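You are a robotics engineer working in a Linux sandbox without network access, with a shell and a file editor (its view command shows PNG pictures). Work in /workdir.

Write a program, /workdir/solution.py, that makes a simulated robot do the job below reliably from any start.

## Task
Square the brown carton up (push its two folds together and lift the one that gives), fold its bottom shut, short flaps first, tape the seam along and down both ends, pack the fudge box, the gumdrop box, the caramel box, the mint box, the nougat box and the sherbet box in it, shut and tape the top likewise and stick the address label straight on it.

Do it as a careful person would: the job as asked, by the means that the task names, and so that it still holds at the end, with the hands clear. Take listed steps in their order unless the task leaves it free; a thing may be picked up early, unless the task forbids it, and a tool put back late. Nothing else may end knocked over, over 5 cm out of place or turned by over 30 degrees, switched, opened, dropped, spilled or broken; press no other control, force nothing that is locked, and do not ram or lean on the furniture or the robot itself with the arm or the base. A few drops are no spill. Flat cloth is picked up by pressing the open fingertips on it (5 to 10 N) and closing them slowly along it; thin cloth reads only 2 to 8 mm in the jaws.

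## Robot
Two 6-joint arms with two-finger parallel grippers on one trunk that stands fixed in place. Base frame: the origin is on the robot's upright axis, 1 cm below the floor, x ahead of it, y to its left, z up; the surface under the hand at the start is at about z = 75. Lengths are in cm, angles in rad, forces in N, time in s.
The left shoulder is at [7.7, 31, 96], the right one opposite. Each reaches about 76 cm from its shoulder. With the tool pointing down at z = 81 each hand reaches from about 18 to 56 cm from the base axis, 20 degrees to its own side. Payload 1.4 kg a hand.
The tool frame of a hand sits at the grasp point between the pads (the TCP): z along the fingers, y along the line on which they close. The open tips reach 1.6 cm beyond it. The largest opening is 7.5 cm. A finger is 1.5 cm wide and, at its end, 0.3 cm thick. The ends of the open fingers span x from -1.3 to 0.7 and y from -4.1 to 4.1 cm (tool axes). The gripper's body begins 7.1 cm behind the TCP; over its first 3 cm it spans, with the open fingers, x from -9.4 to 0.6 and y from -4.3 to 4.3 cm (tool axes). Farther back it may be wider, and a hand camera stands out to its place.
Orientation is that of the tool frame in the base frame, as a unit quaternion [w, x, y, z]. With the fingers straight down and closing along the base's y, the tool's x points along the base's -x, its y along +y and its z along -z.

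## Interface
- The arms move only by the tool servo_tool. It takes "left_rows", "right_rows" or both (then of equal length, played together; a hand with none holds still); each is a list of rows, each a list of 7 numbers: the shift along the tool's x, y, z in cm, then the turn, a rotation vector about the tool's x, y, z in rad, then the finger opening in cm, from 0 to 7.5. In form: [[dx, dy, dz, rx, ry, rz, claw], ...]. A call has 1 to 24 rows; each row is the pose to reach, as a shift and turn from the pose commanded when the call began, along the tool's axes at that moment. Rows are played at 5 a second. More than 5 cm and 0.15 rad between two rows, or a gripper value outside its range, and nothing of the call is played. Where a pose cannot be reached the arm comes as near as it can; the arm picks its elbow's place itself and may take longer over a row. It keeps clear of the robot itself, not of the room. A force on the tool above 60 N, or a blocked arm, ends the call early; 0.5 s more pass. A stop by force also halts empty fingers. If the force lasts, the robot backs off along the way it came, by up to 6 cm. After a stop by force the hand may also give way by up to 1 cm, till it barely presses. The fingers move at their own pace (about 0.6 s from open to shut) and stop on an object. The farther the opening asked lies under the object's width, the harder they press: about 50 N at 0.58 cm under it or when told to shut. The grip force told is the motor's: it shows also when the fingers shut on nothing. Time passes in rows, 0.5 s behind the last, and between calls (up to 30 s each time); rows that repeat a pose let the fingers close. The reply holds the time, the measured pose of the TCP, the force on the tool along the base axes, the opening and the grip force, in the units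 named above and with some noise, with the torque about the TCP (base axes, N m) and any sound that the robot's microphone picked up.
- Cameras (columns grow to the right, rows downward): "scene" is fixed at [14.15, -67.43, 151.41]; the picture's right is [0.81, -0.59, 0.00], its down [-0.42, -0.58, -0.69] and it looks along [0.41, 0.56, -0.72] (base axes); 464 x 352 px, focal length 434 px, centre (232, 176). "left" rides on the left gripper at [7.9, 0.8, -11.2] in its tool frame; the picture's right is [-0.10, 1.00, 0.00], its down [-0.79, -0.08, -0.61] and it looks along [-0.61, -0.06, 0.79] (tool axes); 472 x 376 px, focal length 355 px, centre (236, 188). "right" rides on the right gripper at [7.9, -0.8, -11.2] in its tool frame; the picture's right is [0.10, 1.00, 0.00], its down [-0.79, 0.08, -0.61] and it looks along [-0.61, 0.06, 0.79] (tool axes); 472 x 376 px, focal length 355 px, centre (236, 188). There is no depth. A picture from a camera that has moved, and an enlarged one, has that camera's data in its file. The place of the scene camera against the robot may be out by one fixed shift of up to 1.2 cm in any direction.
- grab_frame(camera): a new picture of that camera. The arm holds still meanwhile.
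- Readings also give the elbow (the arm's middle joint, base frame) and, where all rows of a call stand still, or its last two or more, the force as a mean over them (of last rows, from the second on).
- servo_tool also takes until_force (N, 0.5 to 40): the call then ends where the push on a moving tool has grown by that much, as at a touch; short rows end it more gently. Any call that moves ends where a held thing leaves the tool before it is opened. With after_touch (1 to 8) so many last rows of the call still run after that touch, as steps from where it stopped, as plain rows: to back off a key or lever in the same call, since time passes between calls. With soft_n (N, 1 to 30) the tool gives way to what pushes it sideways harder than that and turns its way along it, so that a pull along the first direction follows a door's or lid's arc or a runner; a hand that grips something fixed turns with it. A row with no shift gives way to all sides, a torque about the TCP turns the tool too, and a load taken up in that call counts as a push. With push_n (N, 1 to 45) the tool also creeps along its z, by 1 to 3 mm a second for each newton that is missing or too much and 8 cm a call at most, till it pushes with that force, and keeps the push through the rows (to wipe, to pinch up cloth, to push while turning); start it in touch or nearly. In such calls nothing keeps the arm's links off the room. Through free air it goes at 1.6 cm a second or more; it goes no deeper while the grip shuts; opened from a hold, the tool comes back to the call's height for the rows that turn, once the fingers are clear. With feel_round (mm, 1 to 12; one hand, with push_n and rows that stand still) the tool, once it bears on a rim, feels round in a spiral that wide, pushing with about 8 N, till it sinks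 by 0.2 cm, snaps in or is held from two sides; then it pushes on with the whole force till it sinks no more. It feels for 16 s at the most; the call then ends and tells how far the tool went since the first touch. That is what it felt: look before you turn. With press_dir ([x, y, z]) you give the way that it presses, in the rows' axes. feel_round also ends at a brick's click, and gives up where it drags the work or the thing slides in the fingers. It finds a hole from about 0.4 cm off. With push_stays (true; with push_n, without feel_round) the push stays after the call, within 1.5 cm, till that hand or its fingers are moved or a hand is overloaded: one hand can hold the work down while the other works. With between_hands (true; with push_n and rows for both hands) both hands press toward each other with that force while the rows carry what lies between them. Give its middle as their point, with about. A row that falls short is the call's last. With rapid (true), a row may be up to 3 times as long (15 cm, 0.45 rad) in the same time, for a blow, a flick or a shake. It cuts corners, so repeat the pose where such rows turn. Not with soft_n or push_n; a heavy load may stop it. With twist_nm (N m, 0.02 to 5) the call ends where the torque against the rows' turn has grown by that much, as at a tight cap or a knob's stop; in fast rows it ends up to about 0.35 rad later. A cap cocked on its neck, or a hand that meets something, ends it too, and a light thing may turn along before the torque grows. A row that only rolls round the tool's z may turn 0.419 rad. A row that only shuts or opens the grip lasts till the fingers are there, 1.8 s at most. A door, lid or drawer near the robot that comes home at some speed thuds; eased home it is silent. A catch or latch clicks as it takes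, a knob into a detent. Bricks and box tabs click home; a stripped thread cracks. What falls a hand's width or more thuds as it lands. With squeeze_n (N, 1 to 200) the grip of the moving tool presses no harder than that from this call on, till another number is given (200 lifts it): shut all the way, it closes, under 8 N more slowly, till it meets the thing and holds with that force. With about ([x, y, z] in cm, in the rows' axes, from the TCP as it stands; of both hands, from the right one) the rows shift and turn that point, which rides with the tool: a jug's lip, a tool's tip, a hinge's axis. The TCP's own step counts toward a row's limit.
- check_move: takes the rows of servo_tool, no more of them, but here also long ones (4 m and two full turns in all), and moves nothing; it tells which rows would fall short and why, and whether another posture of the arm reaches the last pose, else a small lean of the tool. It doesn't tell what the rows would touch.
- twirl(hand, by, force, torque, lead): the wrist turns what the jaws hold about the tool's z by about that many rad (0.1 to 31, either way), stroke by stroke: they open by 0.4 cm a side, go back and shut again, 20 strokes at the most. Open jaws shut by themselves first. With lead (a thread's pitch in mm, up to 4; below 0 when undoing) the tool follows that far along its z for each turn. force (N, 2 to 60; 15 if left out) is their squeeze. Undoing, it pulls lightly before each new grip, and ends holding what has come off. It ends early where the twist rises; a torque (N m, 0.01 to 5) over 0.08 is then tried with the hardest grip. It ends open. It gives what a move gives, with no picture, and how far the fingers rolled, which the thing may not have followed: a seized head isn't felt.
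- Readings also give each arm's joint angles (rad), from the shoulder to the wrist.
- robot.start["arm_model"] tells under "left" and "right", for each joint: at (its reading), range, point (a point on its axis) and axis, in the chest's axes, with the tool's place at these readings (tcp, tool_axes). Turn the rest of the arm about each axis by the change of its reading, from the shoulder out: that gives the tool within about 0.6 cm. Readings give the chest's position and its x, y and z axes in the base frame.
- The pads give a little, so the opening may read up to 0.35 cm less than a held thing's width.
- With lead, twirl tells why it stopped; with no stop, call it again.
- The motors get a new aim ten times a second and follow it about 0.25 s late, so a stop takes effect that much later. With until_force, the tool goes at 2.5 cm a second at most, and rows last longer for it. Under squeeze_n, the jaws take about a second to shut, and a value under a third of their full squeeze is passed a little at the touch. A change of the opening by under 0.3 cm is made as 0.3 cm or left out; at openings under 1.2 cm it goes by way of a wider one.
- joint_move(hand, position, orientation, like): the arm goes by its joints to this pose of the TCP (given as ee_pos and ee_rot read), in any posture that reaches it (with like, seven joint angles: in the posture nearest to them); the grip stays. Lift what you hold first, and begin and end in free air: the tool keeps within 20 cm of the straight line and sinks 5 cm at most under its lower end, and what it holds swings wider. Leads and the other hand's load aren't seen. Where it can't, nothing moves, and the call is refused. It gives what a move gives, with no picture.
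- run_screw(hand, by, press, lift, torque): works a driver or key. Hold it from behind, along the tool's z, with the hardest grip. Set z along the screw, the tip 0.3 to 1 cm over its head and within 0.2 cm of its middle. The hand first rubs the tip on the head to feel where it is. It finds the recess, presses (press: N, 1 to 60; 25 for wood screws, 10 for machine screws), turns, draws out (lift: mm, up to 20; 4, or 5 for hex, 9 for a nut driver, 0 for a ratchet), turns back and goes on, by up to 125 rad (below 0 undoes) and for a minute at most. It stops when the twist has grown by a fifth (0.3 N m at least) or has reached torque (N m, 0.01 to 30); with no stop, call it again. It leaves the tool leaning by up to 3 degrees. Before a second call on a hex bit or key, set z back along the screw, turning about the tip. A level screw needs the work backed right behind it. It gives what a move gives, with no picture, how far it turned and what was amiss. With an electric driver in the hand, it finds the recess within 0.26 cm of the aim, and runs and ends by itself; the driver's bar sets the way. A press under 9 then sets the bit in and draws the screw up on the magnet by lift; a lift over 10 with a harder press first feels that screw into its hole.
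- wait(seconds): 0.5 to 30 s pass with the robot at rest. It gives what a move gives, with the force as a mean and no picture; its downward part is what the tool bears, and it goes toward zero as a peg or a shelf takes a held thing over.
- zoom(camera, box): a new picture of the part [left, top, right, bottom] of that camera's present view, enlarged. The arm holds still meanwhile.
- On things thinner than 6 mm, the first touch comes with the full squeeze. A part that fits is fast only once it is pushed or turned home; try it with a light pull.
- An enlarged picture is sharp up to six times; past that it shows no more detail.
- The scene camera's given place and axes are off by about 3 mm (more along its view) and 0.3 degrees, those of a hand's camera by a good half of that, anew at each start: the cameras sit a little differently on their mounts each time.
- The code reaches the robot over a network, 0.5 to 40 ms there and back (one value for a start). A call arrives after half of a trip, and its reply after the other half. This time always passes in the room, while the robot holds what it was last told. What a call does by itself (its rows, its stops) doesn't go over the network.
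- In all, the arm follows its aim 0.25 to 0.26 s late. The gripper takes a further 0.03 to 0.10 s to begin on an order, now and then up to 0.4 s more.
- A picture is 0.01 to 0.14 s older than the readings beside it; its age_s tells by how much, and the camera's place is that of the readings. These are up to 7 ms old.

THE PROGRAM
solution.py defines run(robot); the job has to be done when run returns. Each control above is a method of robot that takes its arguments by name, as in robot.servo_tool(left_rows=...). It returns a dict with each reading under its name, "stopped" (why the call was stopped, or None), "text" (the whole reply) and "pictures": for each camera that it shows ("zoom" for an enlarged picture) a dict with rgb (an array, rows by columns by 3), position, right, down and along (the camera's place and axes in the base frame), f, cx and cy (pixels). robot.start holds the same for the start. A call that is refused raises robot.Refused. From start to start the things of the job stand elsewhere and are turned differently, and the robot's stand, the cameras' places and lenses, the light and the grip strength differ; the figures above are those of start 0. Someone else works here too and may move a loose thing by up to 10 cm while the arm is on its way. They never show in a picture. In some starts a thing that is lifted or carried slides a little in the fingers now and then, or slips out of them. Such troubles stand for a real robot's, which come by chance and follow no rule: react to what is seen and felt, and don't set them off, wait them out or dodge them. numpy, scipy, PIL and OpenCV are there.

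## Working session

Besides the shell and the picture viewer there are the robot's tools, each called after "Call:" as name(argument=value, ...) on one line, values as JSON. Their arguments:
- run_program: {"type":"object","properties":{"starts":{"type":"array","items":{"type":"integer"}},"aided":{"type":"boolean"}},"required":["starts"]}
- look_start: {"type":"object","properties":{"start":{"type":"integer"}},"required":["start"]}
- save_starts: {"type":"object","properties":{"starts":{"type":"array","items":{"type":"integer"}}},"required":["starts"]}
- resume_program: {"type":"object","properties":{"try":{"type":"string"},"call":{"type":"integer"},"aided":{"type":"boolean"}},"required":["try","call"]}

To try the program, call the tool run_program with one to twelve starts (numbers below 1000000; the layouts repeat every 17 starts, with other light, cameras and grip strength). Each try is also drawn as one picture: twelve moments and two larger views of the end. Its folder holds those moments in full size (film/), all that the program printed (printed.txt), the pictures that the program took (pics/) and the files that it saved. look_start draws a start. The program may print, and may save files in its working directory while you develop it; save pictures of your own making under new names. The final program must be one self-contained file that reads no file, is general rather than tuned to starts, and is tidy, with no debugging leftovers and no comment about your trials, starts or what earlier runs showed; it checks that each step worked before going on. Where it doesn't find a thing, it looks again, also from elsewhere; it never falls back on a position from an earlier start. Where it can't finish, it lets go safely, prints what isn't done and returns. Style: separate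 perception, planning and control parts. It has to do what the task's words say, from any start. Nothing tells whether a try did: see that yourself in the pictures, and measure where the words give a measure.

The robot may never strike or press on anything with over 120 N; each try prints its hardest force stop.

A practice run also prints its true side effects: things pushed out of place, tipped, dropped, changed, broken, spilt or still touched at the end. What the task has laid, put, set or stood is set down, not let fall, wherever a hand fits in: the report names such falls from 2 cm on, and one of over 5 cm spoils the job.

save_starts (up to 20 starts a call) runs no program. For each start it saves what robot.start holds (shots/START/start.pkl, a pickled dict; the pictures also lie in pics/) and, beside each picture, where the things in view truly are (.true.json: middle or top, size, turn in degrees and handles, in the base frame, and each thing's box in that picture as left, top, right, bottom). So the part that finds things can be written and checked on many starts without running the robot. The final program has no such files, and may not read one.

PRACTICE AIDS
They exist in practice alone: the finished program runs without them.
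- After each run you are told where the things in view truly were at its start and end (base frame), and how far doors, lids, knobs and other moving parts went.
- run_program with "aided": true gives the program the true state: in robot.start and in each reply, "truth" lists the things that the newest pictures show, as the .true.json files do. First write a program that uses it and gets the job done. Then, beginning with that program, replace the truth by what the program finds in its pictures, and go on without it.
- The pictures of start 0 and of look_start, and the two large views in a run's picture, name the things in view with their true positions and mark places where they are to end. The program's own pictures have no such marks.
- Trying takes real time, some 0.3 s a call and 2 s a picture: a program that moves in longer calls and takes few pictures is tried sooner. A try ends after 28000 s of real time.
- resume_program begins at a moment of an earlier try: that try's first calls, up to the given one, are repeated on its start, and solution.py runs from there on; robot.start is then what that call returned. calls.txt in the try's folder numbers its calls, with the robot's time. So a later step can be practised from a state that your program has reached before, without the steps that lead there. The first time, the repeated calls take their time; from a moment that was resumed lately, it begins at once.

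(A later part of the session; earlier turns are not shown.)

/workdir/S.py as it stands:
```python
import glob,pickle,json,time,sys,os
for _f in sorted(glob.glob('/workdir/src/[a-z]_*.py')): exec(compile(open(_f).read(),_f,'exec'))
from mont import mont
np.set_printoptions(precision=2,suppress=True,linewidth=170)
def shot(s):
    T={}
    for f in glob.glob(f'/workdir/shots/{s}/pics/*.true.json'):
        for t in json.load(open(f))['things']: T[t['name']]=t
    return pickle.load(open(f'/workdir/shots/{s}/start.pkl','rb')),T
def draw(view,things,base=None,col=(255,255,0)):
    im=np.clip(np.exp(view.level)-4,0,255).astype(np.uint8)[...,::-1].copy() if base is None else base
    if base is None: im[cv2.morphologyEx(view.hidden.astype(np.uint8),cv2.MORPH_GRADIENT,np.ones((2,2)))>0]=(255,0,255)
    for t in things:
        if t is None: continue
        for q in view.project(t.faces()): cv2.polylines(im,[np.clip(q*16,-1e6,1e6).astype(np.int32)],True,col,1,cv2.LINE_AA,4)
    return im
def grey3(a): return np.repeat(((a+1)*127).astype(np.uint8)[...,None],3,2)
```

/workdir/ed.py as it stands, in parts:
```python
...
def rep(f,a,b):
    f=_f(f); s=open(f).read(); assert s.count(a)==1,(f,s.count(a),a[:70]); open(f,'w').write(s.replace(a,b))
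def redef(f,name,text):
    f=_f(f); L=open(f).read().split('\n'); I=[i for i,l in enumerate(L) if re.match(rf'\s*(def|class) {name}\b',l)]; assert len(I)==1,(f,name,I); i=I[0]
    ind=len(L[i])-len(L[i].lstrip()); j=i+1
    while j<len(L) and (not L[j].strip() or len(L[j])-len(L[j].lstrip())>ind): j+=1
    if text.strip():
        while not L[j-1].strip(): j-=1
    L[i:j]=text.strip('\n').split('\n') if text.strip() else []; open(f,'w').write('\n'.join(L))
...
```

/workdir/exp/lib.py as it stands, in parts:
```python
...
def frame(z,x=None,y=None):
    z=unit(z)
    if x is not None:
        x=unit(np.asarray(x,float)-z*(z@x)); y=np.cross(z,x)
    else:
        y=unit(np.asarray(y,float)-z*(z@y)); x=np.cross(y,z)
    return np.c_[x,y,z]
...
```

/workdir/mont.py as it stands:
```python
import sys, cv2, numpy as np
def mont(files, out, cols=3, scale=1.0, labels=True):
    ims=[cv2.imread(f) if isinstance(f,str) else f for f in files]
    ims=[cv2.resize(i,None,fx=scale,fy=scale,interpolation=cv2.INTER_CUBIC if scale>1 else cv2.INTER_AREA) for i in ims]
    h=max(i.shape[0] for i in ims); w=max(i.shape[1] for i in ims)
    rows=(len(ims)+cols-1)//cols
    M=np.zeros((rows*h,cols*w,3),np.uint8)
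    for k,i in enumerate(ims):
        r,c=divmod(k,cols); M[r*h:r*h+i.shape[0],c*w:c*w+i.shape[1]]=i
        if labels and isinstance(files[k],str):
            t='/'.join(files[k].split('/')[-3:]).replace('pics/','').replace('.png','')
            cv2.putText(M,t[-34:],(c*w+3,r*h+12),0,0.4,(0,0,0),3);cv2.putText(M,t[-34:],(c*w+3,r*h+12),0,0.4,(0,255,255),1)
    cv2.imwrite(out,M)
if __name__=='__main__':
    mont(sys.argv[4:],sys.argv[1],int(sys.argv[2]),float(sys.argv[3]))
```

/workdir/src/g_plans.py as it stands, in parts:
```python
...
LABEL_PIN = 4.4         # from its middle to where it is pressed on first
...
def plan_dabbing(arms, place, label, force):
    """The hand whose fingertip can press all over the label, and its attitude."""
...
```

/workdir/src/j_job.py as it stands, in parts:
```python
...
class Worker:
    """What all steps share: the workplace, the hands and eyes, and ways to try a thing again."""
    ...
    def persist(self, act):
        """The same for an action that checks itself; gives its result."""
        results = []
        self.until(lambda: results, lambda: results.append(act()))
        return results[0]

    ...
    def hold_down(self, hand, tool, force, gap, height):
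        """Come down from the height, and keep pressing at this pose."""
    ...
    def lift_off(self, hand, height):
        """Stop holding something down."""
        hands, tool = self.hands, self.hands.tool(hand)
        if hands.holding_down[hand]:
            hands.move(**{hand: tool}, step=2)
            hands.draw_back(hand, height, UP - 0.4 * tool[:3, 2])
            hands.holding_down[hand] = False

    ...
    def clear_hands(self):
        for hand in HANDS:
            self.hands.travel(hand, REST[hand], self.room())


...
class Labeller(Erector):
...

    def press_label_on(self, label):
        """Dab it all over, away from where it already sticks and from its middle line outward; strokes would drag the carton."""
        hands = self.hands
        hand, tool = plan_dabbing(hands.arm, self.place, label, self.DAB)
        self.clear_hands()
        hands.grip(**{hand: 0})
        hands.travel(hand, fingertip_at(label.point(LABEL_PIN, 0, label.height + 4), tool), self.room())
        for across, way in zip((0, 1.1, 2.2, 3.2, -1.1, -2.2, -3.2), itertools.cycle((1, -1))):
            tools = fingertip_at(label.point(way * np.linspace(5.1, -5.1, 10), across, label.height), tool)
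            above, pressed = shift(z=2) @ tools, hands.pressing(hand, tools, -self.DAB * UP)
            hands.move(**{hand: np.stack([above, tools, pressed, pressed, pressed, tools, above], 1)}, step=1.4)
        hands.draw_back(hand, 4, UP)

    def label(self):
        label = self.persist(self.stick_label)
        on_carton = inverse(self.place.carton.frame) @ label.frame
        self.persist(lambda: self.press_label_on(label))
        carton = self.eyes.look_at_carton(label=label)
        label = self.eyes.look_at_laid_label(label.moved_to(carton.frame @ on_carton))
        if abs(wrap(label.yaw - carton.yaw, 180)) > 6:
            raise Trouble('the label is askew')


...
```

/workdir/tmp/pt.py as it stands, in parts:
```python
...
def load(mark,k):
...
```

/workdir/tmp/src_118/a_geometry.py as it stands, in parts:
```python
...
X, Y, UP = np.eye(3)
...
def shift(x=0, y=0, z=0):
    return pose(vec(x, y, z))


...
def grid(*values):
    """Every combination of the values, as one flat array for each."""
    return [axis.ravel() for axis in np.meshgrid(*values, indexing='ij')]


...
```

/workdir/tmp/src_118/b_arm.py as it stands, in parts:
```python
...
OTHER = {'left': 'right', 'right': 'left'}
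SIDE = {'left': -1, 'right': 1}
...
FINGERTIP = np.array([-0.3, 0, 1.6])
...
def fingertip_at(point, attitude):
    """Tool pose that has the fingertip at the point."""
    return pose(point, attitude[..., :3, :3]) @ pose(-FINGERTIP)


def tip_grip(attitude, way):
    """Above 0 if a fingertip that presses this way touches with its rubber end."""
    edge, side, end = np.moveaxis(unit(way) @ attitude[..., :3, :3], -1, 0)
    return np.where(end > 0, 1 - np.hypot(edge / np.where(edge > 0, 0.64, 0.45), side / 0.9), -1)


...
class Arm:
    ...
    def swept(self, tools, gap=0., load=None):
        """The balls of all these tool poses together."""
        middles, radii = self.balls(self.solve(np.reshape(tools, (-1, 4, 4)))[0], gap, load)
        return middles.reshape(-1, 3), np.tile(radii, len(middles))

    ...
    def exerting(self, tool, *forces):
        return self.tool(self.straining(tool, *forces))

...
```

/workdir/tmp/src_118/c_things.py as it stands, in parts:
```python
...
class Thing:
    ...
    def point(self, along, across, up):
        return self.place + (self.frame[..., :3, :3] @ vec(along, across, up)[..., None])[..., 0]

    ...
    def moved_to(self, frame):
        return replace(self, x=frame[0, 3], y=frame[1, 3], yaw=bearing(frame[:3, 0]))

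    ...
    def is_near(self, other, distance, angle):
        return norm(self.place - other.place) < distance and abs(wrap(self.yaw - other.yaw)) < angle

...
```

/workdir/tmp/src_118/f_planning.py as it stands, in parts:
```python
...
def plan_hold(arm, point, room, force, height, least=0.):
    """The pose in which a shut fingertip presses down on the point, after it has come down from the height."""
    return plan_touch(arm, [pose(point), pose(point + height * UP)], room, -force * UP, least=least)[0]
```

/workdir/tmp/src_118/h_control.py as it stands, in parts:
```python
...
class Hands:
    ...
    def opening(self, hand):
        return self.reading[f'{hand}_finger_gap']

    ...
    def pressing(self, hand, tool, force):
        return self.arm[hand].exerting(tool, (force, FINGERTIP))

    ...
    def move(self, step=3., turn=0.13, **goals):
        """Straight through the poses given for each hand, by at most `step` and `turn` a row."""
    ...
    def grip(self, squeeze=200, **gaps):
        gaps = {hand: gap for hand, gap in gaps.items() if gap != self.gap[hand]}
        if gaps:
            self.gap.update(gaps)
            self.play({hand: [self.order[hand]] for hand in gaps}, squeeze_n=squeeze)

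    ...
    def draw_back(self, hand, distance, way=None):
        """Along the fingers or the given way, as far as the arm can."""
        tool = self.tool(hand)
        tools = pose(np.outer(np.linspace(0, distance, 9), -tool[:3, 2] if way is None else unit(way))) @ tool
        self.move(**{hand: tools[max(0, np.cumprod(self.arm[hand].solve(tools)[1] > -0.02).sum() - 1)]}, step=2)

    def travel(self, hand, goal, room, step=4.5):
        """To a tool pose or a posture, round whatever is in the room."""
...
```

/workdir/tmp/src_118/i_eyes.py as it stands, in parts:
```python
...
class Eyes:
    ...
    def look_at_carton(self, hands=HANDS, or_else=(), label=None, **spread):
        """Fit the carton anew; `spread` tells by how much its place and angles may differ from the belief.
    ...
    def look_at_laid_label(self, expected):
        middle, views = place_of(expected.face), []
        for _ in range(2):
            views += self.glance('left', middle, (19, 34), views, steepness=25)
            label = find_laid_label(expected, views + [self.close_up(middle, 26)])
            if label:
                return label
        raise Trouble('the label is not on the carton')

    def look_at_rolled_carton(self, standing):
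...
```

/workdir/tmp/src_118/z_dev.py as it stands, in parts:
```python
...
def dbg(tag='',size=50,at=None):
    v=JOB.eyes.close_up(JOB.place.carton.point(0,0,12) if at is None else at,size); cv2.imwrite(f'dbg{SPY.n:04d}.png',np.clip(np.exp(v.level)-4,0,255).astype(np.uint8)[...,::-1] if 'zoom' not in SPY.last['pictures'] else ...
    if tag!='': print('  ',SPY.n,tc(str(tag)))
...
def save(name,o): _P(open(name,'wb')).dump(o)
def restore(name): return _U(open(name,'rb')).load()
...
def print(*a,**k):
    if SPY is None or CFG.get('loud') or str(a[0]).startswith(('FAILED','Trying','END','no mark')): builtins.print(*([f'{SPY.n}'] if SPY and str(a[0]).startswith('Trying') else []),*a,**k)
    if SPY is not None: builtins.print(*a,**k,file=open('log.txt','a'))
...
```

```bash
cd /workdir && python3 mont.py tmp/m.png 3 1 runs/118_start142/dbg1172.png runs/118_start142/dbg1190.png runs/118_start142/film/10_1832s.png; grep -B4 -A1 "thud" runs/112_start136/log.txt runs/112_start138/log.txt runs/115_start133/log.txt runs/116_start168/log.txt runs/116_start169/log.txt | cut -c1-170
```

```text
runs/112_start136/log.txt-   623 . lower:4 | l tip -28.5 35.3 4.3 lag 0.1 0.2 0.2 F -1 -0 1 g7.5/0
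runs/112_start136/log.txt-   624 . lower:4 | l tip -28.5 35.2 1.2 lag -0.0 0.1 -0.3 F -0 -1 7 g7.5/0
runs/112_start136/log.txt-   639 gripped [(5.24, 3.4), (4.47, 0.1)]
runs/112_start136/log.txt-   640 . take_box:11 | l tip -29.0 34.0 5.8 lag 0.4 1.2 1.0 F -0 1 -5 g5.2/2
runs/112_start136/log.txt:   [641] heard: thud
runs/112_start136/log.txt-   [641] stopped in row 21 (left hand): the held thing left the tool; the commanded pose is now the measured one
--
runs/112_start138/log.txt-   753 . lower:4 | l tip -34.3 36.0 4.4 lag 0.2 0.1 0.1 F -1 -0 1 g7.5/0
runs/112_start138/log.txt-   754 . lower:4 | l tip -34.3 36.0 0.8 lag 0.3 0.1 0.1 F -1 1 2 g7.5/0
runs/112_start138/log.txt-   771 gripped [(4.43, 5.0), (4.49, 0.1)]
runs/112_start138/log.txt-   772 . take_box:11 | l tip -34.5 35.9 6.6 lag 0.3 0.2 0.2 F -1 -1 -2 g4.4/4
runs/112_start138/log.txt:   [773] heard: thud
runs/112_start138/log.txt-   [773] stopped in row 7 (left hand): the held thing left the tool; the commanded pose is now the measured one
--
runs/115_start133/log.txt-      1563 [-17.6   8.   70. ] [-17.8   0.1   8.3]
runs/115_start133/log.txt-   1564 . lift_off:4 | l tip -4.0 5.9 10.4 lag -0.2 0.1 -0.5 F 0 0 0 g0.0/36
runs/115_start133/log.txt-   1565 . draw_back:4 | l tip -5.2 7.4 16.8 lag -0.2 0.0 0.3 F -1 -1 -2 g0.0/37
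runs/115_start133/log.txt-   1566 end gun centre [ 0.8 -0.2 -0.1] handle [ 6.8 -0.3  0.3] roller [-17.8   0.1   8.3]  T(48.0,-9.2,-39) t0 c88 bt90 ft90 lt90 rt90
runs/115_start133/log.txt:   [1569] heard: thud
runs/115_start133/log.txt-   [1569] stopped in row 12 (right hand): the held thing left the tool; the commanded pose is now the measured one
--
runs/116_start168/log.txt-   581 . lower:4 | l tip -8.0 27.7 4.2 lag -0.1 0.0 0.2 F -2 -1 1 g7.5/0
runs/116_start168/log.txt-   582 . lower:4 | l tip -8.6 27.5 0.5 lag 0.2 0.1 0.0 F 1 -0 1 g7.5/0
runs/116_start168/log.txt-   597 gripped [(5.17, 3.4), (7.51, 0.1)]
runs/116_start168/log.txt-   598 . take_box:9 | l tip -8.7 27.3 5.8 lag 0.3 0.3 0.6 F -0 1 -3 g5.2/4
runs/116_start168/log.txt:   [600] heard: thud
runs/116_start168/log.txt-Trying again: DEV DROP
--
runs/116_start169/log.txt-   689 . lower:4 | l tip -6.0 38.3 4.5 lag 0.1 0.0 0.1 F 1 0 2 g7.5/0
runs/116_start169/log.txt-   690 . lower:4 | l tip -6.2 38.1 0.9 lag 0.2 0.1 -0.0 F -1 -0 3 g7.5/0
runs/116_start169/log.txt-   705 gripped [(5.08, 4.6), (7.51, 0.0)]
runs/116_start169/log.txt-   706 . take_box:9 | l tip -6.5 37.5 6.1 lag 0.4 0.7 0.6 F -1 -1 -3 g5.1/4
runs/116_start169/log.txt:   [708] heard: thud
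runs/116_start169/log.txt-Trying again: DEV DROP
```

View /workdir/tmp/m.png

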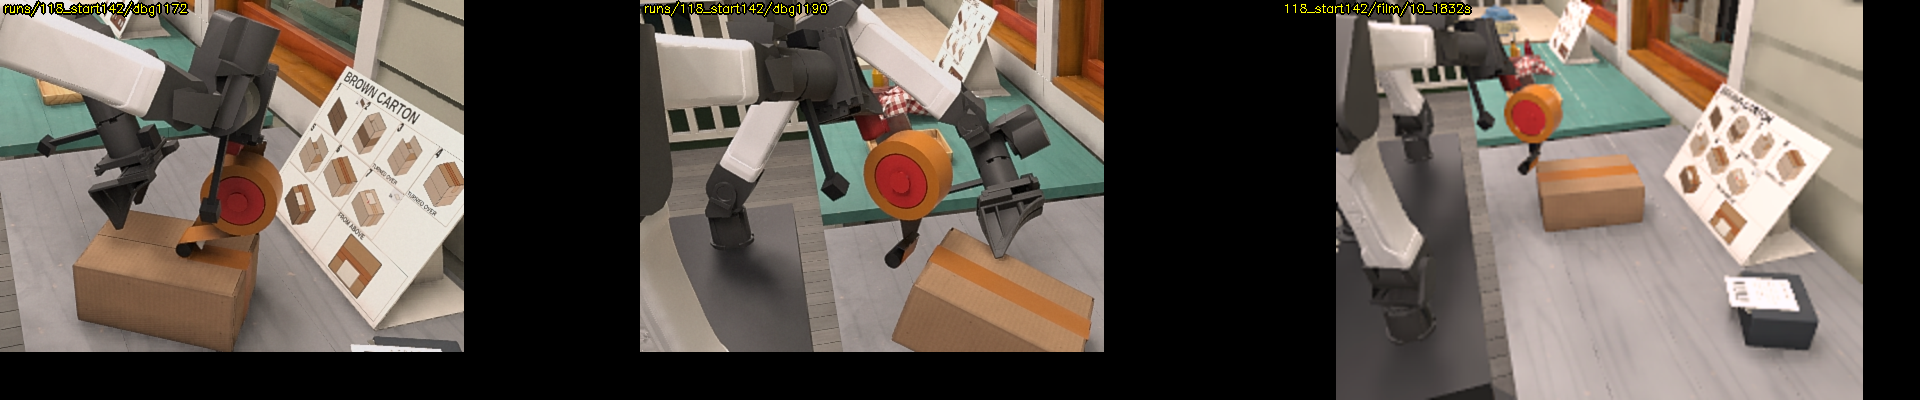

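```bash
cd /workdir && for r in runs/11[3578]_*; do echo "$r: $(sed -n '/^#18/,/^#19/p' $r/log.txt | grep -A30 "half gun" | grep "hold_down:8\|lift_off:4\|draw_back:4" | head -3 | sed 's/.*l tip//; s/g0.*//' | tr '\n' '|')"; done | grep lag; python3 -c "
from PIL import Image
im=Image.open('runs/118_start142/dbg1190.png'); print(im.size); im.crop((290,160,464,320)).resize((870,800),Image.LANCZOS).save('tmp/m.png')"
```

```text
runs/113_start120:  -8.7 6.9 10.1 lag -3.8 1.9 -8.0 F -1 2 21 | -8.5 6.9 10.7 lag -0.3 -0.0 -0.5 F -1 -0 -1 | -8.9 7.7 14.5 lag -0.1 0.1 0.1 F 1 1 -1 |
runs/113_start124:  -8.7 7.1 9.7 lag -2.4 2.0 -7.8 F -1 -1 19 | -8.4 7.1 10.7 lag -0.2 -0.1 -0.9 F -4 -3 0 | -8.8 7.9 14.4 lag -0.0 0.1 0.2 F -1 -1 -0 |
runs/113_start140:  -8.5 7.1 9.9 lag -2.2 2.2 -7.8 F -0 2 20 | -8.0 7.0 11.3 lag -0.1 0.1 -1.3 F 0 2 2 | -8.4 7.8 15.0 lag 0.0 0.1 0.1 F 5 3 -1 |
runs/113_start142:  -8.5 7.2 10.2 lag -2.2 2.3 -8.1 F 0 1 20 | -5.9 8.0 10.9 lag -0.5 -0.2 -0.6 F 5 2 -1 | -6.4 8.9 14.1 lag 0.1 0.1 0.6 F 1 -1 -4 |
runs/113_start144:  -8.4 7.0 10.0 lag -2.2 2.2 -7.9 F -0 2 20 | -8.4 7.0 10.6 lag -0.1 0.1 -0.6 F 3 3 0 | -8.7 7.8 14.3 lag 0.0 0.1 0.1 F 1 -0 -1 |
runs/113_start146:  -8.7 7.1 9.7 lag -3.8 1.3 -8.1 F -2 1 20 | -8.5 6.9 10.6 lag -0.1 0.1 -0.8 F -1 -1 0 | -9.0 7.6 14.3 lag -0.1 -0.0 0.1 F -0 -1 -1 |
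runs/113_start148:  -8.5 7.1 9.9 lag -3.6 1.7 -7.4 F -0 1 20 | -8.2 6.8 10.6 lag -0.3 0.2 -0.7 F -0 1 -1 | -8.7 7.4 14.3 lag -0.0 0.2 0.1 F -3 -1 -1 |
runs/113_start149:  -8.6 7.1 9.9 lag -2.5 2.3 -7.9 F -1 2 20 | -8.1 7.0 10.7 lag -0.2 0.0 -0.7 F -1 0 0 | -8.5 7.9 14.4 lag 0.1 0.1 0.1 F -0 0 -1 |
runs/115_start133:  -4.6 6.0 9.9 lag -4.6 1.1 -10.6 F -2 -1 21 | -4.0 5.9 10.4 lag -0.2 0.1 -0.5 F 0 0 0 | -5.2 7.4 16.8 lag -0.2 0.0 0.3 F -1 -1 -2 |
runs/115_start140:  -4.4 6.1 9.8 lag -3.5 0.8 -9.0 F -2 -2 20 | -4.2 6.0 10.5 lag -0.2 0.0 -0.8 F 0 -0 -1 | -5.4 7.5 17.1 lag -0.1 -0.0 0.1 F -0 -0 -1 |
runs/115_start142:  -4.4 6.1 10.2 lag -4.4 1.1 -9.1 F -2 2 21 | -3.3 6.1 10.7 lag -0.2 0.1 -0.6 F -2 -1 -1 | -5.0 7.6 16.0 lag 0.4 -0.0 1.4 F -2 -2 -3 |
runs/115_start151:  -4.4 6.2 9.7 lag -2.5 1.1 -8.2 F -2 2 20 | -3.6 6.2 10.5 lag -0.1 0.0 -0.8 F 1 1 0 | -4.8 7.8 16.9 lag -0.1 0.0 0.3 F -0 -1 -1 |
runs/115_start152:  -4.4 6.0 10.0 lag -4.6 1.0 -9.8 F -2 1 20 | -4.3 5.9 10.5 lag -0.2 0.1 -0.5 F 2 2 -2 | -5.6 7.4 17.1 lag -0.1 0.1 0.1 F 2 -0 -1 |
runs/115_start153:  -4.3 6.2 10.0 lag -2.6 2.1 -10.1 F -2 1 20 | -4.2 6.1 10.6 lag -0.1 0.1 -0.6 F -1 -1 0 | -4.7 7.8 17.6 lag -0.2 0.1 -0.2 F -5 -2 0 |
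runs/115_start154:  -4.5 6.0 10.2 lag -2.9 2.3 -9.6 F -3 2 20 | -4.4 6.1 10.8 lag -0.2 -0.0 -0.5 F 3 2 -1 | -5.2 7.9 17.2 lag 0.1 0.0 0.2 F 1 -0 -1 |
runs/115_start155:  -4.1 6.2 11.0 lag -2.7 0.4 -10.4 F -3 1 24 | -4.3 6.1 11.6 lag 0.3 0.0 -0.5 F -2 -3 0 | -5.5 8.0 17.5 lag 0.0 -0.0 -0.2 F -3 -3 1 |
runs/115_start156:  -1.9 5.7 10.3 lag -2.6 2.1 -10.2 F -1 -1 20 | -1.8 5.4 11.0 lag -0.1 0.3 -0.7 F 1 4 -1 | -2.7 7.6 16.9 lag 0.1 -0.0 0.7 F -3 -2 -2 |
runs/115_start157:  -4.5 6.0 9.7 lag -2.4 1.5 -9.8 F -3 3 19 | -3.9 5.9 10.5 lag -0.3 0.1 -0.8 F -3 -1 -1 | -4.9 7.7 17.2 lag 0.0 0.0 -0.1 F -2 -3 -1 |
runs/117_start170:  -4.3 6.0 10.2 lag -4.1 0.4 -10.5 F -3 2 20 | -4.1 5.9 10.8 lag -0.2 0.0 -0.7 F 1 1 -2 | -5.6 7.4 17.2 lag 0.1 -0.0 0.3 F -2 -2 -1 |
runs/117_start172:  -4.6 5.9 10.0 lag -2.6 1.3 -10.2 F -2 -0 20 | -4.4 5.8 10.7 lag -0.2 0.1 -0.7 F 3 4 -1 | -5.4 7.5 16.8 lag 0.1 0.3 0.5 F 2 1 -2 |
runs/117_start173:  -2.6 5.6 10.0 lag -3.7 1.8 -10.2 F -1 1 19 | -1.2 5.5 11.0 lag -0.4 0.2 -0.9 F -7 -3 0 | -2.0 6.9 17.2 lag -0.1 -0.0 0.6 F -2 -1 0 |
runs/117_start175:  -4.6 6.2 9.7 lag -2.4 2.0 -9.2 F -2 4 20 | -4.3 6.2 10.6 lag -0.2 -0.1 -0.9 F 1 1 -0 | -5.0 8.1 17.1 lag 0.0 -0.0 0.2 F -3 -1 -0 |
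runs/117_start176:  -4.7 6.2 10.2 lag -4.4 0.9 -9.2 F -3 2 22 | -4.5 6.1 10.8 lag -0.2 0.1 -0.6 F 1 1 -1 | -5.8 7.6 17.3 lag 0.1 -0.1 0.2 F 0 -2 -2 |
runs/117_start177:  -4.5 6.0 9.8 lag -2.3 1.2 -8.8 F -2 1 20 | -4.3 5.9 10.4 lag -0.1 0.0 -0.5 F -1 0 -1 | -5.6 7.8 16.8 lag 0.1 0.0 0.2 F 2 0 -1 |
runs/117_start178:  -4.5 6.1 9.9 lag -4.1 0.7 -9.1 F -4 2 21 | -4.4 6.2 10.6 lag -0.1 -0.1 -0.7 F -2 -1 -0 | -5.6 7.5 17.0 lag -0.0 0.1 0.3 F -2 -2 -2 |
runs/117_start179:  -4.4 6.1 9.9 lag -3.6 0.7 -9.5 F -1 1 21 | -3.8 6.3 10.7 lag -0.2 -0.1 -0.8 F -1 -1 -0 | -5.1 7.9 17.1 lag -0.1 -0.1 0.3 F -0 -1 -1 |
runs/117_start180:  -4.8 6.1 9.7 lag -3.2 1.8 -8.9 F -2 0 20 | -4.7 6.0 10.6 lag -0.1 0.0 -0.9 F -3 -1 -1 | -5.7 7.5 17.0 lag 0.1 -0.1 0.4 F 2 2 -2 |
runs/117_start181:  -4.1 6.0 10.1 lag -2.3 1.0 -10.4 F -2 -1 19 | -4.0 6.0 11.0 lag -0.1 0.0 -1.0 F -5 -4 2 | -5.1 8.0 18.0 lag -0.0 -0.1 -0.3 F -2 -3 -1 |
runs/118_start142:  -4.5 6.2 10.2 lag -4.3 1.2 -9.1 F -1 2 22 | -3.3 6.1 10.7 lag -0.2 0.1 -0.5 F -2 -0 -2 | -4.9 7.7 16.3 lag 0.3 -0.0 1.1 F 0 -0 -5 |
runs/118_start173:  -4.6 6.0 10.1 lag -2.8 1.9 -10.3 F -3 1 20 | -3.7 6.0 10.8 lag -0.1 0.1 -0.7 F -5 -4 -0 | -4.6 7.7 17.4 lag 0.0 0.0 0.1 F 2 1 -2 |
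runs/118_start174:  -4.3 6.1 10.1 lag -3.6 0.7 -9.3 F -2 1 21 | -4.1 6.1 10.9 lag -0.2 -0.0 -0.8 F -1 -1 -1 | -5.4 7.6 17.5 lag -0.1 0.0 0.1 F 1 -2 -2 |
runs/118_start175:  -4.5 6.1 9.7 lag -2.1 2.1 -9.3 F 1 5 20 | -4.5 6.0 10.7 lag 0.0 0.1 -1.0 F -4 -2 -0 | -5.4 7.7 17.1 lag 0.3 0.2 0.3 F 0 -0 -1 |
runs/118_start179:  -4.5 6.1 9.9 lag -3.4 0.8 -9.5 F -2 -1 20 | -4.2 6.0 10.6 lag -0.1 0.1 -0.7 F -2 -1 -0 | -5.6 7.5 17.1 lag 0.1 0.0 0.2 F 2 1 -2 |
runs/118_start182:  -2.1 5.6 9.9 lag -2.4 2.0 -10.3 F -3 0 20 | -2.1 5.6 10.7 lag -0.1 0.0 -0.7 F -1 -1 -1 | -3.1 7.6 15.3 lag 0.3 -0.1 2.1 F 1 0 -1 |
runs/118_start183:  -4.7 6.1 10.0 lag -4.7 1.1 -9.1 F -1 3 21 | -4.4 6.2 10.6 lag -0.3 -0.1 -0.6 F -2 -0 0 | -5.4 7.7 17.1 lag -0.2 0.0 0.2 F 2 1 -0 |
runs/118_start184:  -4.0 6.2 10.4 lag -3.3 2.2 -10.6 F -1 1 20 | -3.6 6.1 11.7 lag -0.4 0.0 -1.3 F 3 2 0 | -4.2 7.5 16.5 lag -0.1 0.0 0.2 F -2 0 1 |
runs/118_start185:  -4.4 6.3 9.5 lag -2.0 1.9 -8.3 F -1 4 20 | -4.4 6.2 10.4 lag -0.0 0.1 -0.9 F -3 -1 -1 | -5.1 7.8 17.1 lag -0.1 0.1 0.0 F -0 -1 -2 |
runs/118_start186:  -4.3 6.0 10.2 lag -5.2 0.8 -9.7 F -3 1 21 | -4.1 5.9 10.6 lag -0.3 0.1 -0.5 F -0 -1 -1 | -5.4 7.3 17.3 lag 0.1 0.1 0.1 F -2 -1 -2 |
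runs/118_start187:  -2.2 5.8 10.2 lag -2.7 1.8 -10.9 F 2 6 20 | -1.6 5.8 10.9 lag -0.4 -0.1 -0.8 F 6 3 0 | -2.4 7.3 15.9 lag 0.0 -0.1 0.0 F -4 -0 2 |
(464, 352)
```

View /workdir/tmp/m.png

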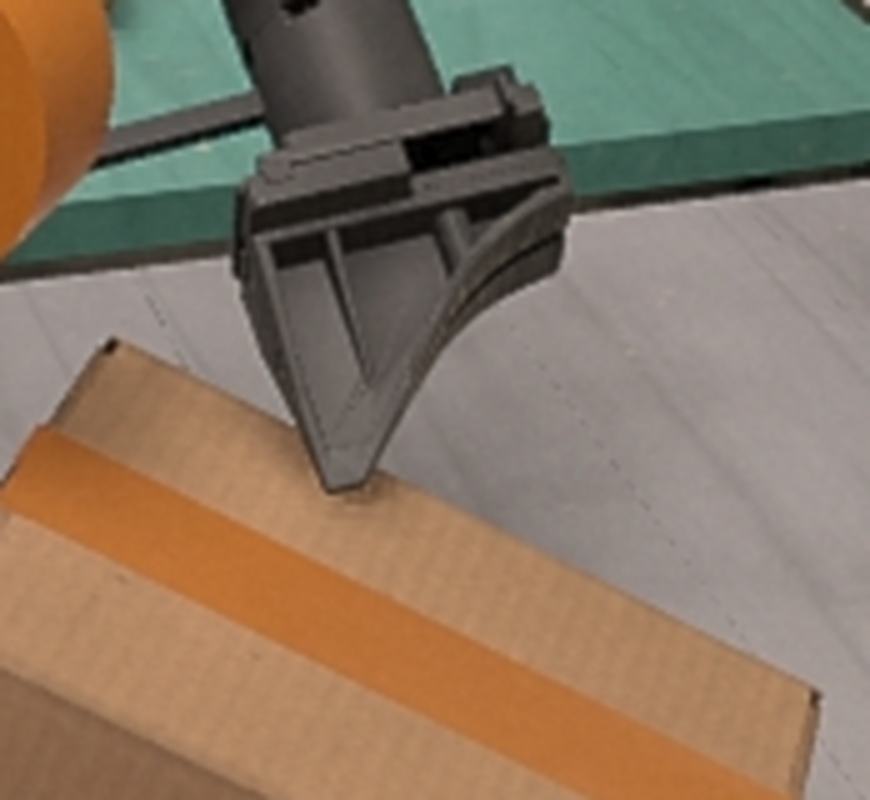

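```bash
cd /workdir && ./show plan_late_hold plan_seam_hold GunHandler Job; cat dryr.py | head -40
```

```text
# g_plans.py
def plan_late_hold(arm, carton, room):
    """A fingertip that steadies the carton while the gun passes; the nearer its middle, the less the carton can turn."""
    for along, across in ((-2, 5.5), (-4, 6), (-6, 6.5)):
        with contextlib.suppress(NoWay):
            return plan_hold(arm, carton.point(along, across, carton.top), room, 18, 4, least=-0.4)
    return plan_hold(arm, carton.point(-8, 6.8, carton.top), room, 18, 4, least=-0.4)
# g_plans.py
def plan_seam_hold(arm, carton, room):
    """The open fingers with one tip on each shut long flap, near the left end."""
    along, pitch, skew, flip = grid([-6, -7.5, -9], np.arange(0, 51, 5), [0, -10, 10, -20, 20], [0, 180])
    tools = fingertip_at(carton.point(along, 0, carton.top), carton.frame @ rot_z(skew) @ rot_y(180 - pitch) @ rot_z(flip))
    comfort = rate_paths(arm, from_above(tools, 7), room, OPEN)
    return tools[best_of(comfort - 0.003 * np.abs(pitch - 25) - 0.004 * np.abs(skew), 'hold the flaps down')]
# j_job.py
class GunHandler(Worker):
    """Takes up the tape gun and lays it down."""
    grasp = gun_home = gun_rest = None

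    def bearing_gun(self, gun_pose, force=np.zeros(3)):
        """The pose to aim at so that the sagging arm has the gun here and pushes with its roller."""
        in_tool = inverse(self.grasp)
        return self.hands.arm['right'].exerting(gun_pose @ self.grasp, (Gun.WEIGHT * UP, apply(in_tool, Gun.WEIGHT_AT)),
                                                (force, apply(in_tool, Gun.ROLLER)))

    def fetch_gun(self, goal):
        """Push the gun about until it can be taken to the goal."""
        arms, place, limits = self.hands.arm, self.place, iter((-0.6, -0.6, -1, -np.inf))

        def attempt():
            place.gun = self.nudge(*plan_gun_nudge(arms, place, goal))

        self.until(lambda: rate_gun_grasps(arms['right'], self.room(place.gun), place.gun, goal)[-1].max() > next(limits),
                   attempt, self.eyes.look_at_gun)

    def take_gun(self, hanging, goal):
        hands, place = self.hands, self.place
        hands.grip(right=OPEN)
        self.eyes.look_at_gun()
        if not hanging:
            self.fetch_gun(goal)
        elif not place.gun.is_near(goal, 3, 8):
            self.put_gun(goal)
            self.eyes.look_at_gun()
        gun = place.gun
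        hands.grip(right=OPEN)
        self.grasp, pick = ((HANGING_GRASP, gun.own_frame @ HANGING_GRASP) if hanging
                            else plan_gun_grasp(hands.arm['right'], self.room(gun), gun, goal))
        hands.travel('right', shift(z=8) @ pick, self.room())
        hands.move(right=shift(z=5) @ pick)
        if not self.eyes.still_there(self.eyes.view('right'), gun, like_gun):
            raise Trouble('the tape gun has been moved')
        hands.move(right=pose(place_of(shift(z=5) @ pick - hands.tool('right'))) @ pick, step=1.5)
        hands.grip(right=0)
        if not 1.4 < hands.opening('right') < 2.8:
            raise Trouble('the tape gun is not well in the hand')
        hands.move(right=[self.bearing_gun(shift(z=up) @ pick @ inverse(self.grasp)) for up in (1, 10)], step=1)
        hands.load['right'], self.place.gun = gun_load(self.grasp), None

    def lay_gun(self, gun):
        hands = self.hands
        hands.travel('right', self.bearing_gun(shift(z=10) @ gun.own_frame), self.room(), step=3)
        hands.move(right=[self.bearing_gun(shift(z=1) @ gun.own_frame), gun.own_frame @ self.grasp], step=1)
        hands.grip(right=6)
        hands.load['right'], self.place.gun = None, gun
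        hands.move(right=shift(z=9) @ gun.own_frame @ self.grasp)

    @contextlib.contextmanager
    def carrying_gun(self, hanging, goal):
        """Take up the gun, and lay it at the goal afterwards, also after trouble."""
        hands = self.hands
        self.persist(lambda: self.take_gun(hanging, goal))
        try:
            yield
            self.lay_gun(goal)
        except Trouble:
            self.let_go(['left'])
            if hands.load['right'] is not None and hands.holds('right'):
                hands.draw_back('right', 8, UP)
                self.lay_gun(goal)
            elif not self.place.gun:
                hands.load['right'], self.place.gun = None, self.eyes.lose(goal.moved_to(hands.tool('right') @ inverse(self.grasp)))
            raise

    def put_gun(self, goal):
        """Lay the gun at the goal, unless that is where it was last laid."""
        def attempt():
            with self.carrying_gun(False, goal):
                pass

        self.until(lambda: self.place.gun is goal, attempt)

    def ready_gun(self):
        """Turn the gun aside so that it can be gripped for taping."""
        self.gun_home = self.eyes.look_at_gun()
        self.gun_rest = plan_gun_rest(self.hands.arm['right'], self.place, self.spot)
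        self.put_gun(self.gun_rest)

    def return_gun(self):
        self.put_gun(self.gun_home)
# j_job.py
class Job(Folder, Packer, Taper, Labeller):

    def steps(self):
        return [('look over the table', self.survey),
                ('lay the tape gun ready', self.ready_gun),
                ('make room for the carton', self.gather_boxes),
                ('square the carton up', self.square_up),
                ('stand it bottom up', self.stand_bottom_up),
                ('fold the short bottom flaps', self.fold_short_bottom_flaps),
                ('fold the long bottom flaps', self.fold_long_bottom_flaps),
                ('tape the bottom', self.tape),
                ('lay the carton on its side', self.lay_on_side),
                ('stand it on its bottom', self.stand_on_bottom),
                ('spread the top flaps', self.spread_flaps),
                *((f'pack the {name} box', lambda name=name: self.pack(name)) for name in BOXES),
                ('fold the short top flaps', self.fold_short_top_flaps),
                ('fold the long top flaps', self.fold_long_top_flaps),
                ('tape the top', self.tape),
                ('stick the label on', self.label),
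                ('put the tape gun back', self.return_gun),
                ('take the hands clear', self.clear_hands)]
"""dryr.py markfile: kinematic run of the present build from a saved mark"""
import sys; A=sys.argv[1:]; sys.argv=sys.argv[:1]
from dry import *
for x in open('tmp/extras').read().split(): exec(compile(open(x).read(),x,'exec'),S.__dict__)
J,first=restore(A[0])[:2]; S.JOB=J; R=Fake(13); J.hands.robot=R; N=Job(R)
for a,b in ((J,N),(J.hands,N.hands),(J.eyes,N.eyes),(J.place,N.place)): a.__dict__.update({**b.__dict__,**a.__dict__})
R.jump(J.hands); S.print=print if len(A)>1 else S.print
for what,step in J.steps()[first:]:
    t0=time.time(); step(); print(what,f'{time.time()-t0:.0f}s',*OUT,end=' | '); del OUT[:]
```

```bash
cd /workdir && export PYTHONPATH=$PYTHONPATH:.:tmp OMP_NUM_THREADS=1 OPENBLAS_NUM_THREADS=1; cat > tmp/sd.py <<'EOF'
import glob,sys,time,pickle
from S import *
import S
for f in sorted(glob.glob('runs/11[78]_*/mark20.pkl')):
    J=restore(f)[0]; c=J.place.carton; arms=J.hands.arm
    lk=[pickle.load(open(x,'rb')) for x in sorted(glob.glob(f.replace('mark20.pkl','look1*.pkl')))[-3:]] if 0 else None
    t=open(f.replace('mark20.pkl','log.txt')).read().split('END')[-1]
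    off=[float(v) for v in t.split('label [')[1].split(']')[0].split()]
    label=replace(J.place.label,height=c.table+c.top-J.place.label.table).moved_to(c.frame@shift(off[0],off[1]))
    hand,tool=plan_dabbing(arms,J.place,label,8)
    tools=fingertip_at(label.point(*grid([-5.1,0,5.1],[-3.2,0,3.2],[label.height,label.height+2])),tool)
    tools=np.concatenate([tools,arms[hand].exerting(tools[::2],(-8*UP,FINGERTIP))])
    room=replace(J.room(c),balls=arms[hand].swept(tools)); o=OTHER[hand]; s=''
    t0=time.time()
    for inset in (4,2.5,1.2):
        for ac in (6,3.5,-3.5,-6):
            try: h=plan_hold(arms[o],c.point(SIDE[o]*(c.length/2-inset),ac,c.top),room,12,4,least=-0.4); s+=f'{tip_grip(h,-UP):5.1f}'
            except NoWay: s+='    -'
        s+=' |'
    print(f[5:17],f'({c.x:.0f},{c.y:.0f},{c.yaw:.0f}) L{c.length:.1f} W{c.width:.1f}',off[:2],hand,(c.frame[:3,:3].T@tool[:3,2]).round(2),s,f'{time.time()-t0:.0f}s',flush=True)
EOF
timeout 550 python tmp/sd.py
```

```text
117_start170 (48,-8,-40) L24.1 W17.1 [-0.1, -3.6] left [ 0.67  0.02 -0.75]   0.1  0.1  0.2  0.2 |  0.3  0.1  0.2  0.1 |  0.1  0.1  0.3  0.5 | 6s
117_start172 (45,-5,-39) L24.1 W17.1 [0.2, -4.0] left [ 0.47 -0.03 -0.88]   0.0  0.1  0.1  0.1 |  0.0  0.1  0.2  0.2 |  0.1  0.1  0.3  0.4 | 5s
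117_start175 (46,-7,-30) L24.0 W17.0 [-1.1, -5.3] left [ 0.41 -0.38 -0.83]  -0.1  0.0  0.1  0.1 | -0.0  0.0  0.1  0.2 | -0.0  0.1  0.1  0.2 | 5s
117_start176 (45,-7,-37) L24.2 W17.1 [0.3, 3.8] left [ 0.49 -0.03 -0.87]   0.2  0.2  0.2  0.7 |  0.2  0.1  0.5  0.7 |  0.1  0.2  0.6  0.7 | 6s
117_start177 (43,-6,-37) L23.9 W16.9 [0.1, 4.4] left [ 0.47 -0.03 -0.88]   0.1  0.1  0.4  0.7 |  0.2  0.2  0.7  0.7 |  0.2  0.2  0.6  0.8 | 6s
117_start178 (45,-6,-39) L24.1 W17.0 [0.2, -4.1] left [ 0.51 -0.05 -0.86]   0.1  0.1  0.1  0.1 |  0.1  0.1  0.1  0.1 |  0.1  0.1  0.1  0.3 | 5s
117_start179 (57,-15,-35) L24.1 W17.1 [-0.1, -3.8] left [ 0.72 -0.49 -0.49]  -0.4 -0.1  0.2  0.1 | -0.3 -0.1  0.1  0.1 | -0.4 -0.1  0.1  0.2 | 4s
117_start180 (47,-8,-36) L24.1 W17.1 [-0.0, -4.1] left [ 0.57  0.02 -0.82]  -0.1  0.1  0.1  0.1 |  0.0  0.1  0.1  0.2 |  0.1  0.1  0.2  0.4 | 5s
118_start142 (47,9,-4) L24.3 W17.2 [0.4, -3.9] left [ 0.33 -0.14 -0.94]     -    - -0.1  0.1 |    -    - -0.1  0.1 |    - -0.2 -0.1 -0.0 | 2s
118_start173 (49,-16,-25) L24.1 W17.1 [-0.5, -5.3] left [ 0.66 -0.47 -0.58]  -0.3 -0.0  0.1  0.1 | -0.1 -0.0  0.0  0.2 | -0.1  0.1  0.1  0.1 | 5s
118_start174 (45,-6,-39) L24.1 W17.0 [0.4, -3.5] left [ 0.47 -0.03 -0.88]   0.1  0.1  0.1  0.1 |  0.1  0.1  0.1  0.1 |  0.0  0.1  0.3  0.4 | 5s
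118_start175 (46,-6,-34) L24.0 W17.0 [-0.5, -4.0] left [ 0.51  0.03 -0.86]   0.0  0.0  0.1  0.1 |  0.0  0.1  0.2  0.2 | -0.0  0.1  0.2  0.4 | 5s
118_start179 (47,-6,-37) L24.1 W17.1 [0.0, -4.0] left [ 0.58 -0.06 -0.81]   0.1  0.1  0.1  0.1 |  0.0  0.1  0.2  0.2 |  0.1  0.1  0.4  0.5 | 5s
118_start182 (44,-3,-38) L24.2 W17.1 [0.6, -3.7] left [ 0.41 -0.11 -0.9 ]   0.0  0.1  0.1  0.1 | -0.1  0.1  0.1  0.1 |  0.1  0.1  0.2  0.3 | 5s
118_start183 (45,-7,-37) L24.2 W17.1 [0.4, -4.0] left [ 0.58 -0.06 -0.81]   0.0  0.1  0.1  0.1 |  0.1  0.1  0.2  0.2 |  0.1  0.1  0.3  0.4 | 5s
118_start184 (47,-9,-33) L24.2 W17.1 [0.9, -3.5] left [ 0.64 -0.04 -0.77]  -0.2  0.1  0.1  0.1 |  0.0  0.1  0.2  0.2 | -0.0  0.1  0.1  0.1 | 5s
118_start185 (43,-3,-40) L24.1 W17.1 [0.0, 4.4] left [ 0.32 -0.   -0.95]   0.1  0.1  0.1  0.1 |  0.1  0.1  0.2  0.2 |  0.1  0.1  0.3  0.4 | 6s
118_start186 (45,-8,-39) L24.1 W17.1 [-0.1, 3.8] left [ 0.58  0.01 -0.82]   0.1  0.1  0.2  0.4 |  0.1  0.1  0.4  0.5 |  0.1  0.1  0.5  0.5 | 6s
118_start187 (47,-8,-32) L24.0 W17.0 [-0.3, -3.7] left [ 0.62 -0.07 -0.78]  -0.1  0.1  0.2  0.2 |  0.0  0.1  0.1  0.1 |  0.1  0.1  0.2  0.3 | 5s
```

```bash
cd /workdir && export PYTHONPATH=$PYTHONPATH:.:tmp OMP_NUM_THREADS=1 OPENBLAS_NUM_THREADS=1; cat > tmp/e2.py <<'EOF'
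from ed import *
redef('j_', 'press_label_on', '''    def steady_carton(self, hand, others):
        """Hold it by a corner, out of the way of the other hand's poses: on a slippery table, dabs would make it creep."""
        arms, carton = self.hands.arm, self.place.carton
        corner = carton.point(SIDE[hand] * (carton.length / 2 - 1.5), -6, carton.top)
        with contextlib.suppress(NoWay):
            hold = plan_hold(arms[hand], corner, replace(self.room(carton), balls=arms[OTHER[hand]].swept(others)), 11, 4)
            self.hold_down(hand, hold, 11, 0, 4)

    def press_label_on(self, label):
        """Dab it all over, away from where it already sticks and from its middle line outward; strokes would drag the carton."""
        hands = self.hands
        hand, tool = plan_dabbing(hands.arm, self.place, label, self.DAB)
        tools = np.concatenate([fingertip_at(label.point(way * np.linspace(5.1, -5.1, 10), across, label.height), tool)
                                for across, way in zip((0, 1.1, 2.2, 3.2, -1.1, -2.2, -3.2), itertools.cycle((1, -1)))])
        above, pressed = shift(z=2) @ tools, hands.pressing(hand, tools, -self.DAB * UP)
        self.clear_hands()
        self.steady_carton(OTHER[hand], [*above[::3], *pressed[::3]])
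        hands.grip(**{hand: 0})
        hands.travel(hand, fingertip_at(label.point(LABEL_PIN, 0, label.height + 4), tool), self.room())
        hands.move(**{hand: np.stack([above, tools, pressed, pressed, pressed, tools, above], 1)}, step=1.4)
        hands.draw_back(hand, 4, UP)
        self.lift_off(OTHER[hand], 4)
''')
rep('j_', '''        self.persist(lambda: self.press_label_on(label))
        carton = self.eyes.look_at_carton(label=label)
        label = self.eyes.look_at_laid_label(label.moved_to(carton.frame @ on_carton))
''', '''        for _ in range(2):
            self.persist(lambda: self.press_label_on(label))
            carton, dabbed = self.eyes.look_at_carton(label=label), label
            label = self.eyes.look_at_laid_label(label.moved_to(carton.frame @ on_carton))
            if label.is_near(dabbed, 1.5, 8):
                break
''')
EOF
python tmp/e2.py; cat > tmp/x1.py <<'EOF'
_lo=Worker.lift_off
def _lift(self,hand,height):
    h=self.hands
    if hand=='left' and height==7 and h.holding_down[hand]:
        dbg('held'); print('held',truth_line('') if 'truth_line' in globals() else '')
        h.move(left=h.tool('left'),step=2)
        h.grip(left=1.5)
        print('opened',h.opening('left'),h.reading['left_finger_force'])
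    _lo(self,hand,height)
Worker.lift_off=_lift
EOF
sed -n 1,60p src/z_dev.py | cut -c1-200
```

```text
# ---- development harness (not in the final build) ----
import pickle, time, traceback
np.set_printoptions(precision=2, suppress=True, linewidth=160)
class Spy:
    def __init__(s, robot):
        s.r=robot; s.start=robot.start; s.Refused=robot.Refused; s.n=0; s.truth={}; s.fresh={}; s.log=[]; s.take(robot.start); s.said=set(); s.pics=0
    def take(s, r):
        s.last=r
        if 'truth' in r: s.fresh.update({t['name']:t for t in r['truth']}); s.truth.update(s.fresh)
    def __getattr__(s, name):
        def f(**k):
            s.n+=1; r=getattr(s.r,name)(**k)
            if name in('servo_tool','wait') and 'travel' not in [f.name for f in traceback.extract_stack()]: s.fresh={}
            s.take(r)
            if name in('grab_frame','zoom'): s.pics+=1
            for l in r['text'].split('\n'):
                if not l.startswith(('left_','right_','clock','chest','left joints allow','right joints allow')) and 'times; it has' not in l and 'stops so far' not in l and l.strip() and l!='taken' a
            return r
        return f
import json, os, sys
CFG=json.load(open('/workdir/dev.json'))
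WALLS={'front':(0,8.65),'back':(0,-8.65),'left':(-12.2,0),'right':(12.2,0)}
def true_carton(F):
    """middle, yaw, tilt, angles from the true state"""
    g=lambda n:F.get('brown carton '+n); A={n.split()[2][0]+n.split()[3][0]:t['now'] for n,t in F.items() if 'now' in t and n.startswith('brown')}
    th=A.get('rw',A.get('lw',180-A.get('bw',np.nan))); A['rw']=th; th=90 if np.isnan(th) else th; P,Q=[],[]
    for w,(x,y) in WALLS.items():
        c=np.array([x-y*cos(th),y*sin(th),0]); t=F.get('brown carton') if w=='front' else g(w+' wall'); d=np.array([np.sign(y),0,0]) if y else np.sign(x)*np.array([cos(th),-sin(th),0])
        if t: P.append(c); Q.append(t['centre'])
        for e,s in (('bottom',-1),('top',1)):
            t=g(f'{w} {e} flap')
            if t: p=c+[0,0,s*(4.7 if x else 5.07)]; P+=[p,p+8*s*d]; Q+=[t['pivot'],np.array(t['pivot'])+8*np.array(t['axis'])]
    if len(P)<3: return None
    P,Q=np.array(P,float),np.array(Q,float); R=Rotation.align_vectors(Q-Q.mean(0),P-P.mean(0))[0].as_matrix()
    true_carton.R=R
    return Q.mean(0)-R@P.mean(0),wrap(bearing(R[:,0])+90,180)-90,np.degrees(np.arccos(min(1,abs(R[2,2])))),A
def tc(tag=''):
    t=true_carton(SPY.fresh)
    if t is None: return tag+' (no truth)'
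    m,yaw,tilt,A=t; m=apply(JOB.dev['G'],m); end='t' if JOB.place.carton.other_end_shut else 'b'
    return f"{tag} T({m[0]:.1f},{m[1]:.1f},{yaw+bearing(JOB.dev['G'][:3,0]):.0f}) t{tilt:.0f} c{A.get('rw',A.get('lw',0)):.0f} "+' '.join(f'{k}{v:.0f}' for k,v in sorted(A.items()) if k[1]!='w' and ab
def dbg(tag='',size=50,at=None):
    v=JOB.eyes.close_up(JOB.place.carton.point(0,0,12) if at is None else at,size); cv2.imwrite(f'dbg{SPY.n:04d}.png',np.clip(np.exp(v.level)-4,0,255).astype(np.uint8)[...,::-1] if 'zoom' not in SPY.l
    if tag!='': print('  ',SPY.n,tc(str(tag)))
def lag(tag='',hs=HANDS):
    h=JOB.hands; R=JOB.place.carton.frame[:3,:3]; F=lambda v,n=1:' '.join(f'{x:.{n}f}' for x in v)
    print('  ',SPY.n,tag,*[f"| {k[0]} tip {F(apply(inverse(JOB.place.carton.frame),h.fingertip(k)))} lag {F((apply(h.order[k],FINGERTIP)-apply(h.read_pose(k),FINGERTIP))@R)} F {F(np.array(h.reading[k+
def _wrap(cls,name,after):
    f=getattr(cls,name)
    def g(s,*a,**k):
        r=f(s,*a,**k); after(s,r,*a); return r
    setattr(cls,name,g)
def _seen(s,c,*a):
    if CFG.get('v',1) and 'G' in JOB.dev: print(f"  {SPY.n} see({c.x:.1f},{c.y:.1f},{c.yaw:.0f}) c{c.corner:.0f} "+' '.join(f'{n}{getattr(c,n):.0f}' for n in FLAPS if abs(getattr(c,n))>1.5),tc('|'))
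_wrap(Eyes,'look_at_carton',_seen)
SHOTS=[]
_wrap(Eyes,'shoot',lambda s,r,*a:SHOTS.append(r))
def _logged(name):
    f=getattr(Eyes,name)
    def g(s,*a,**k):
```

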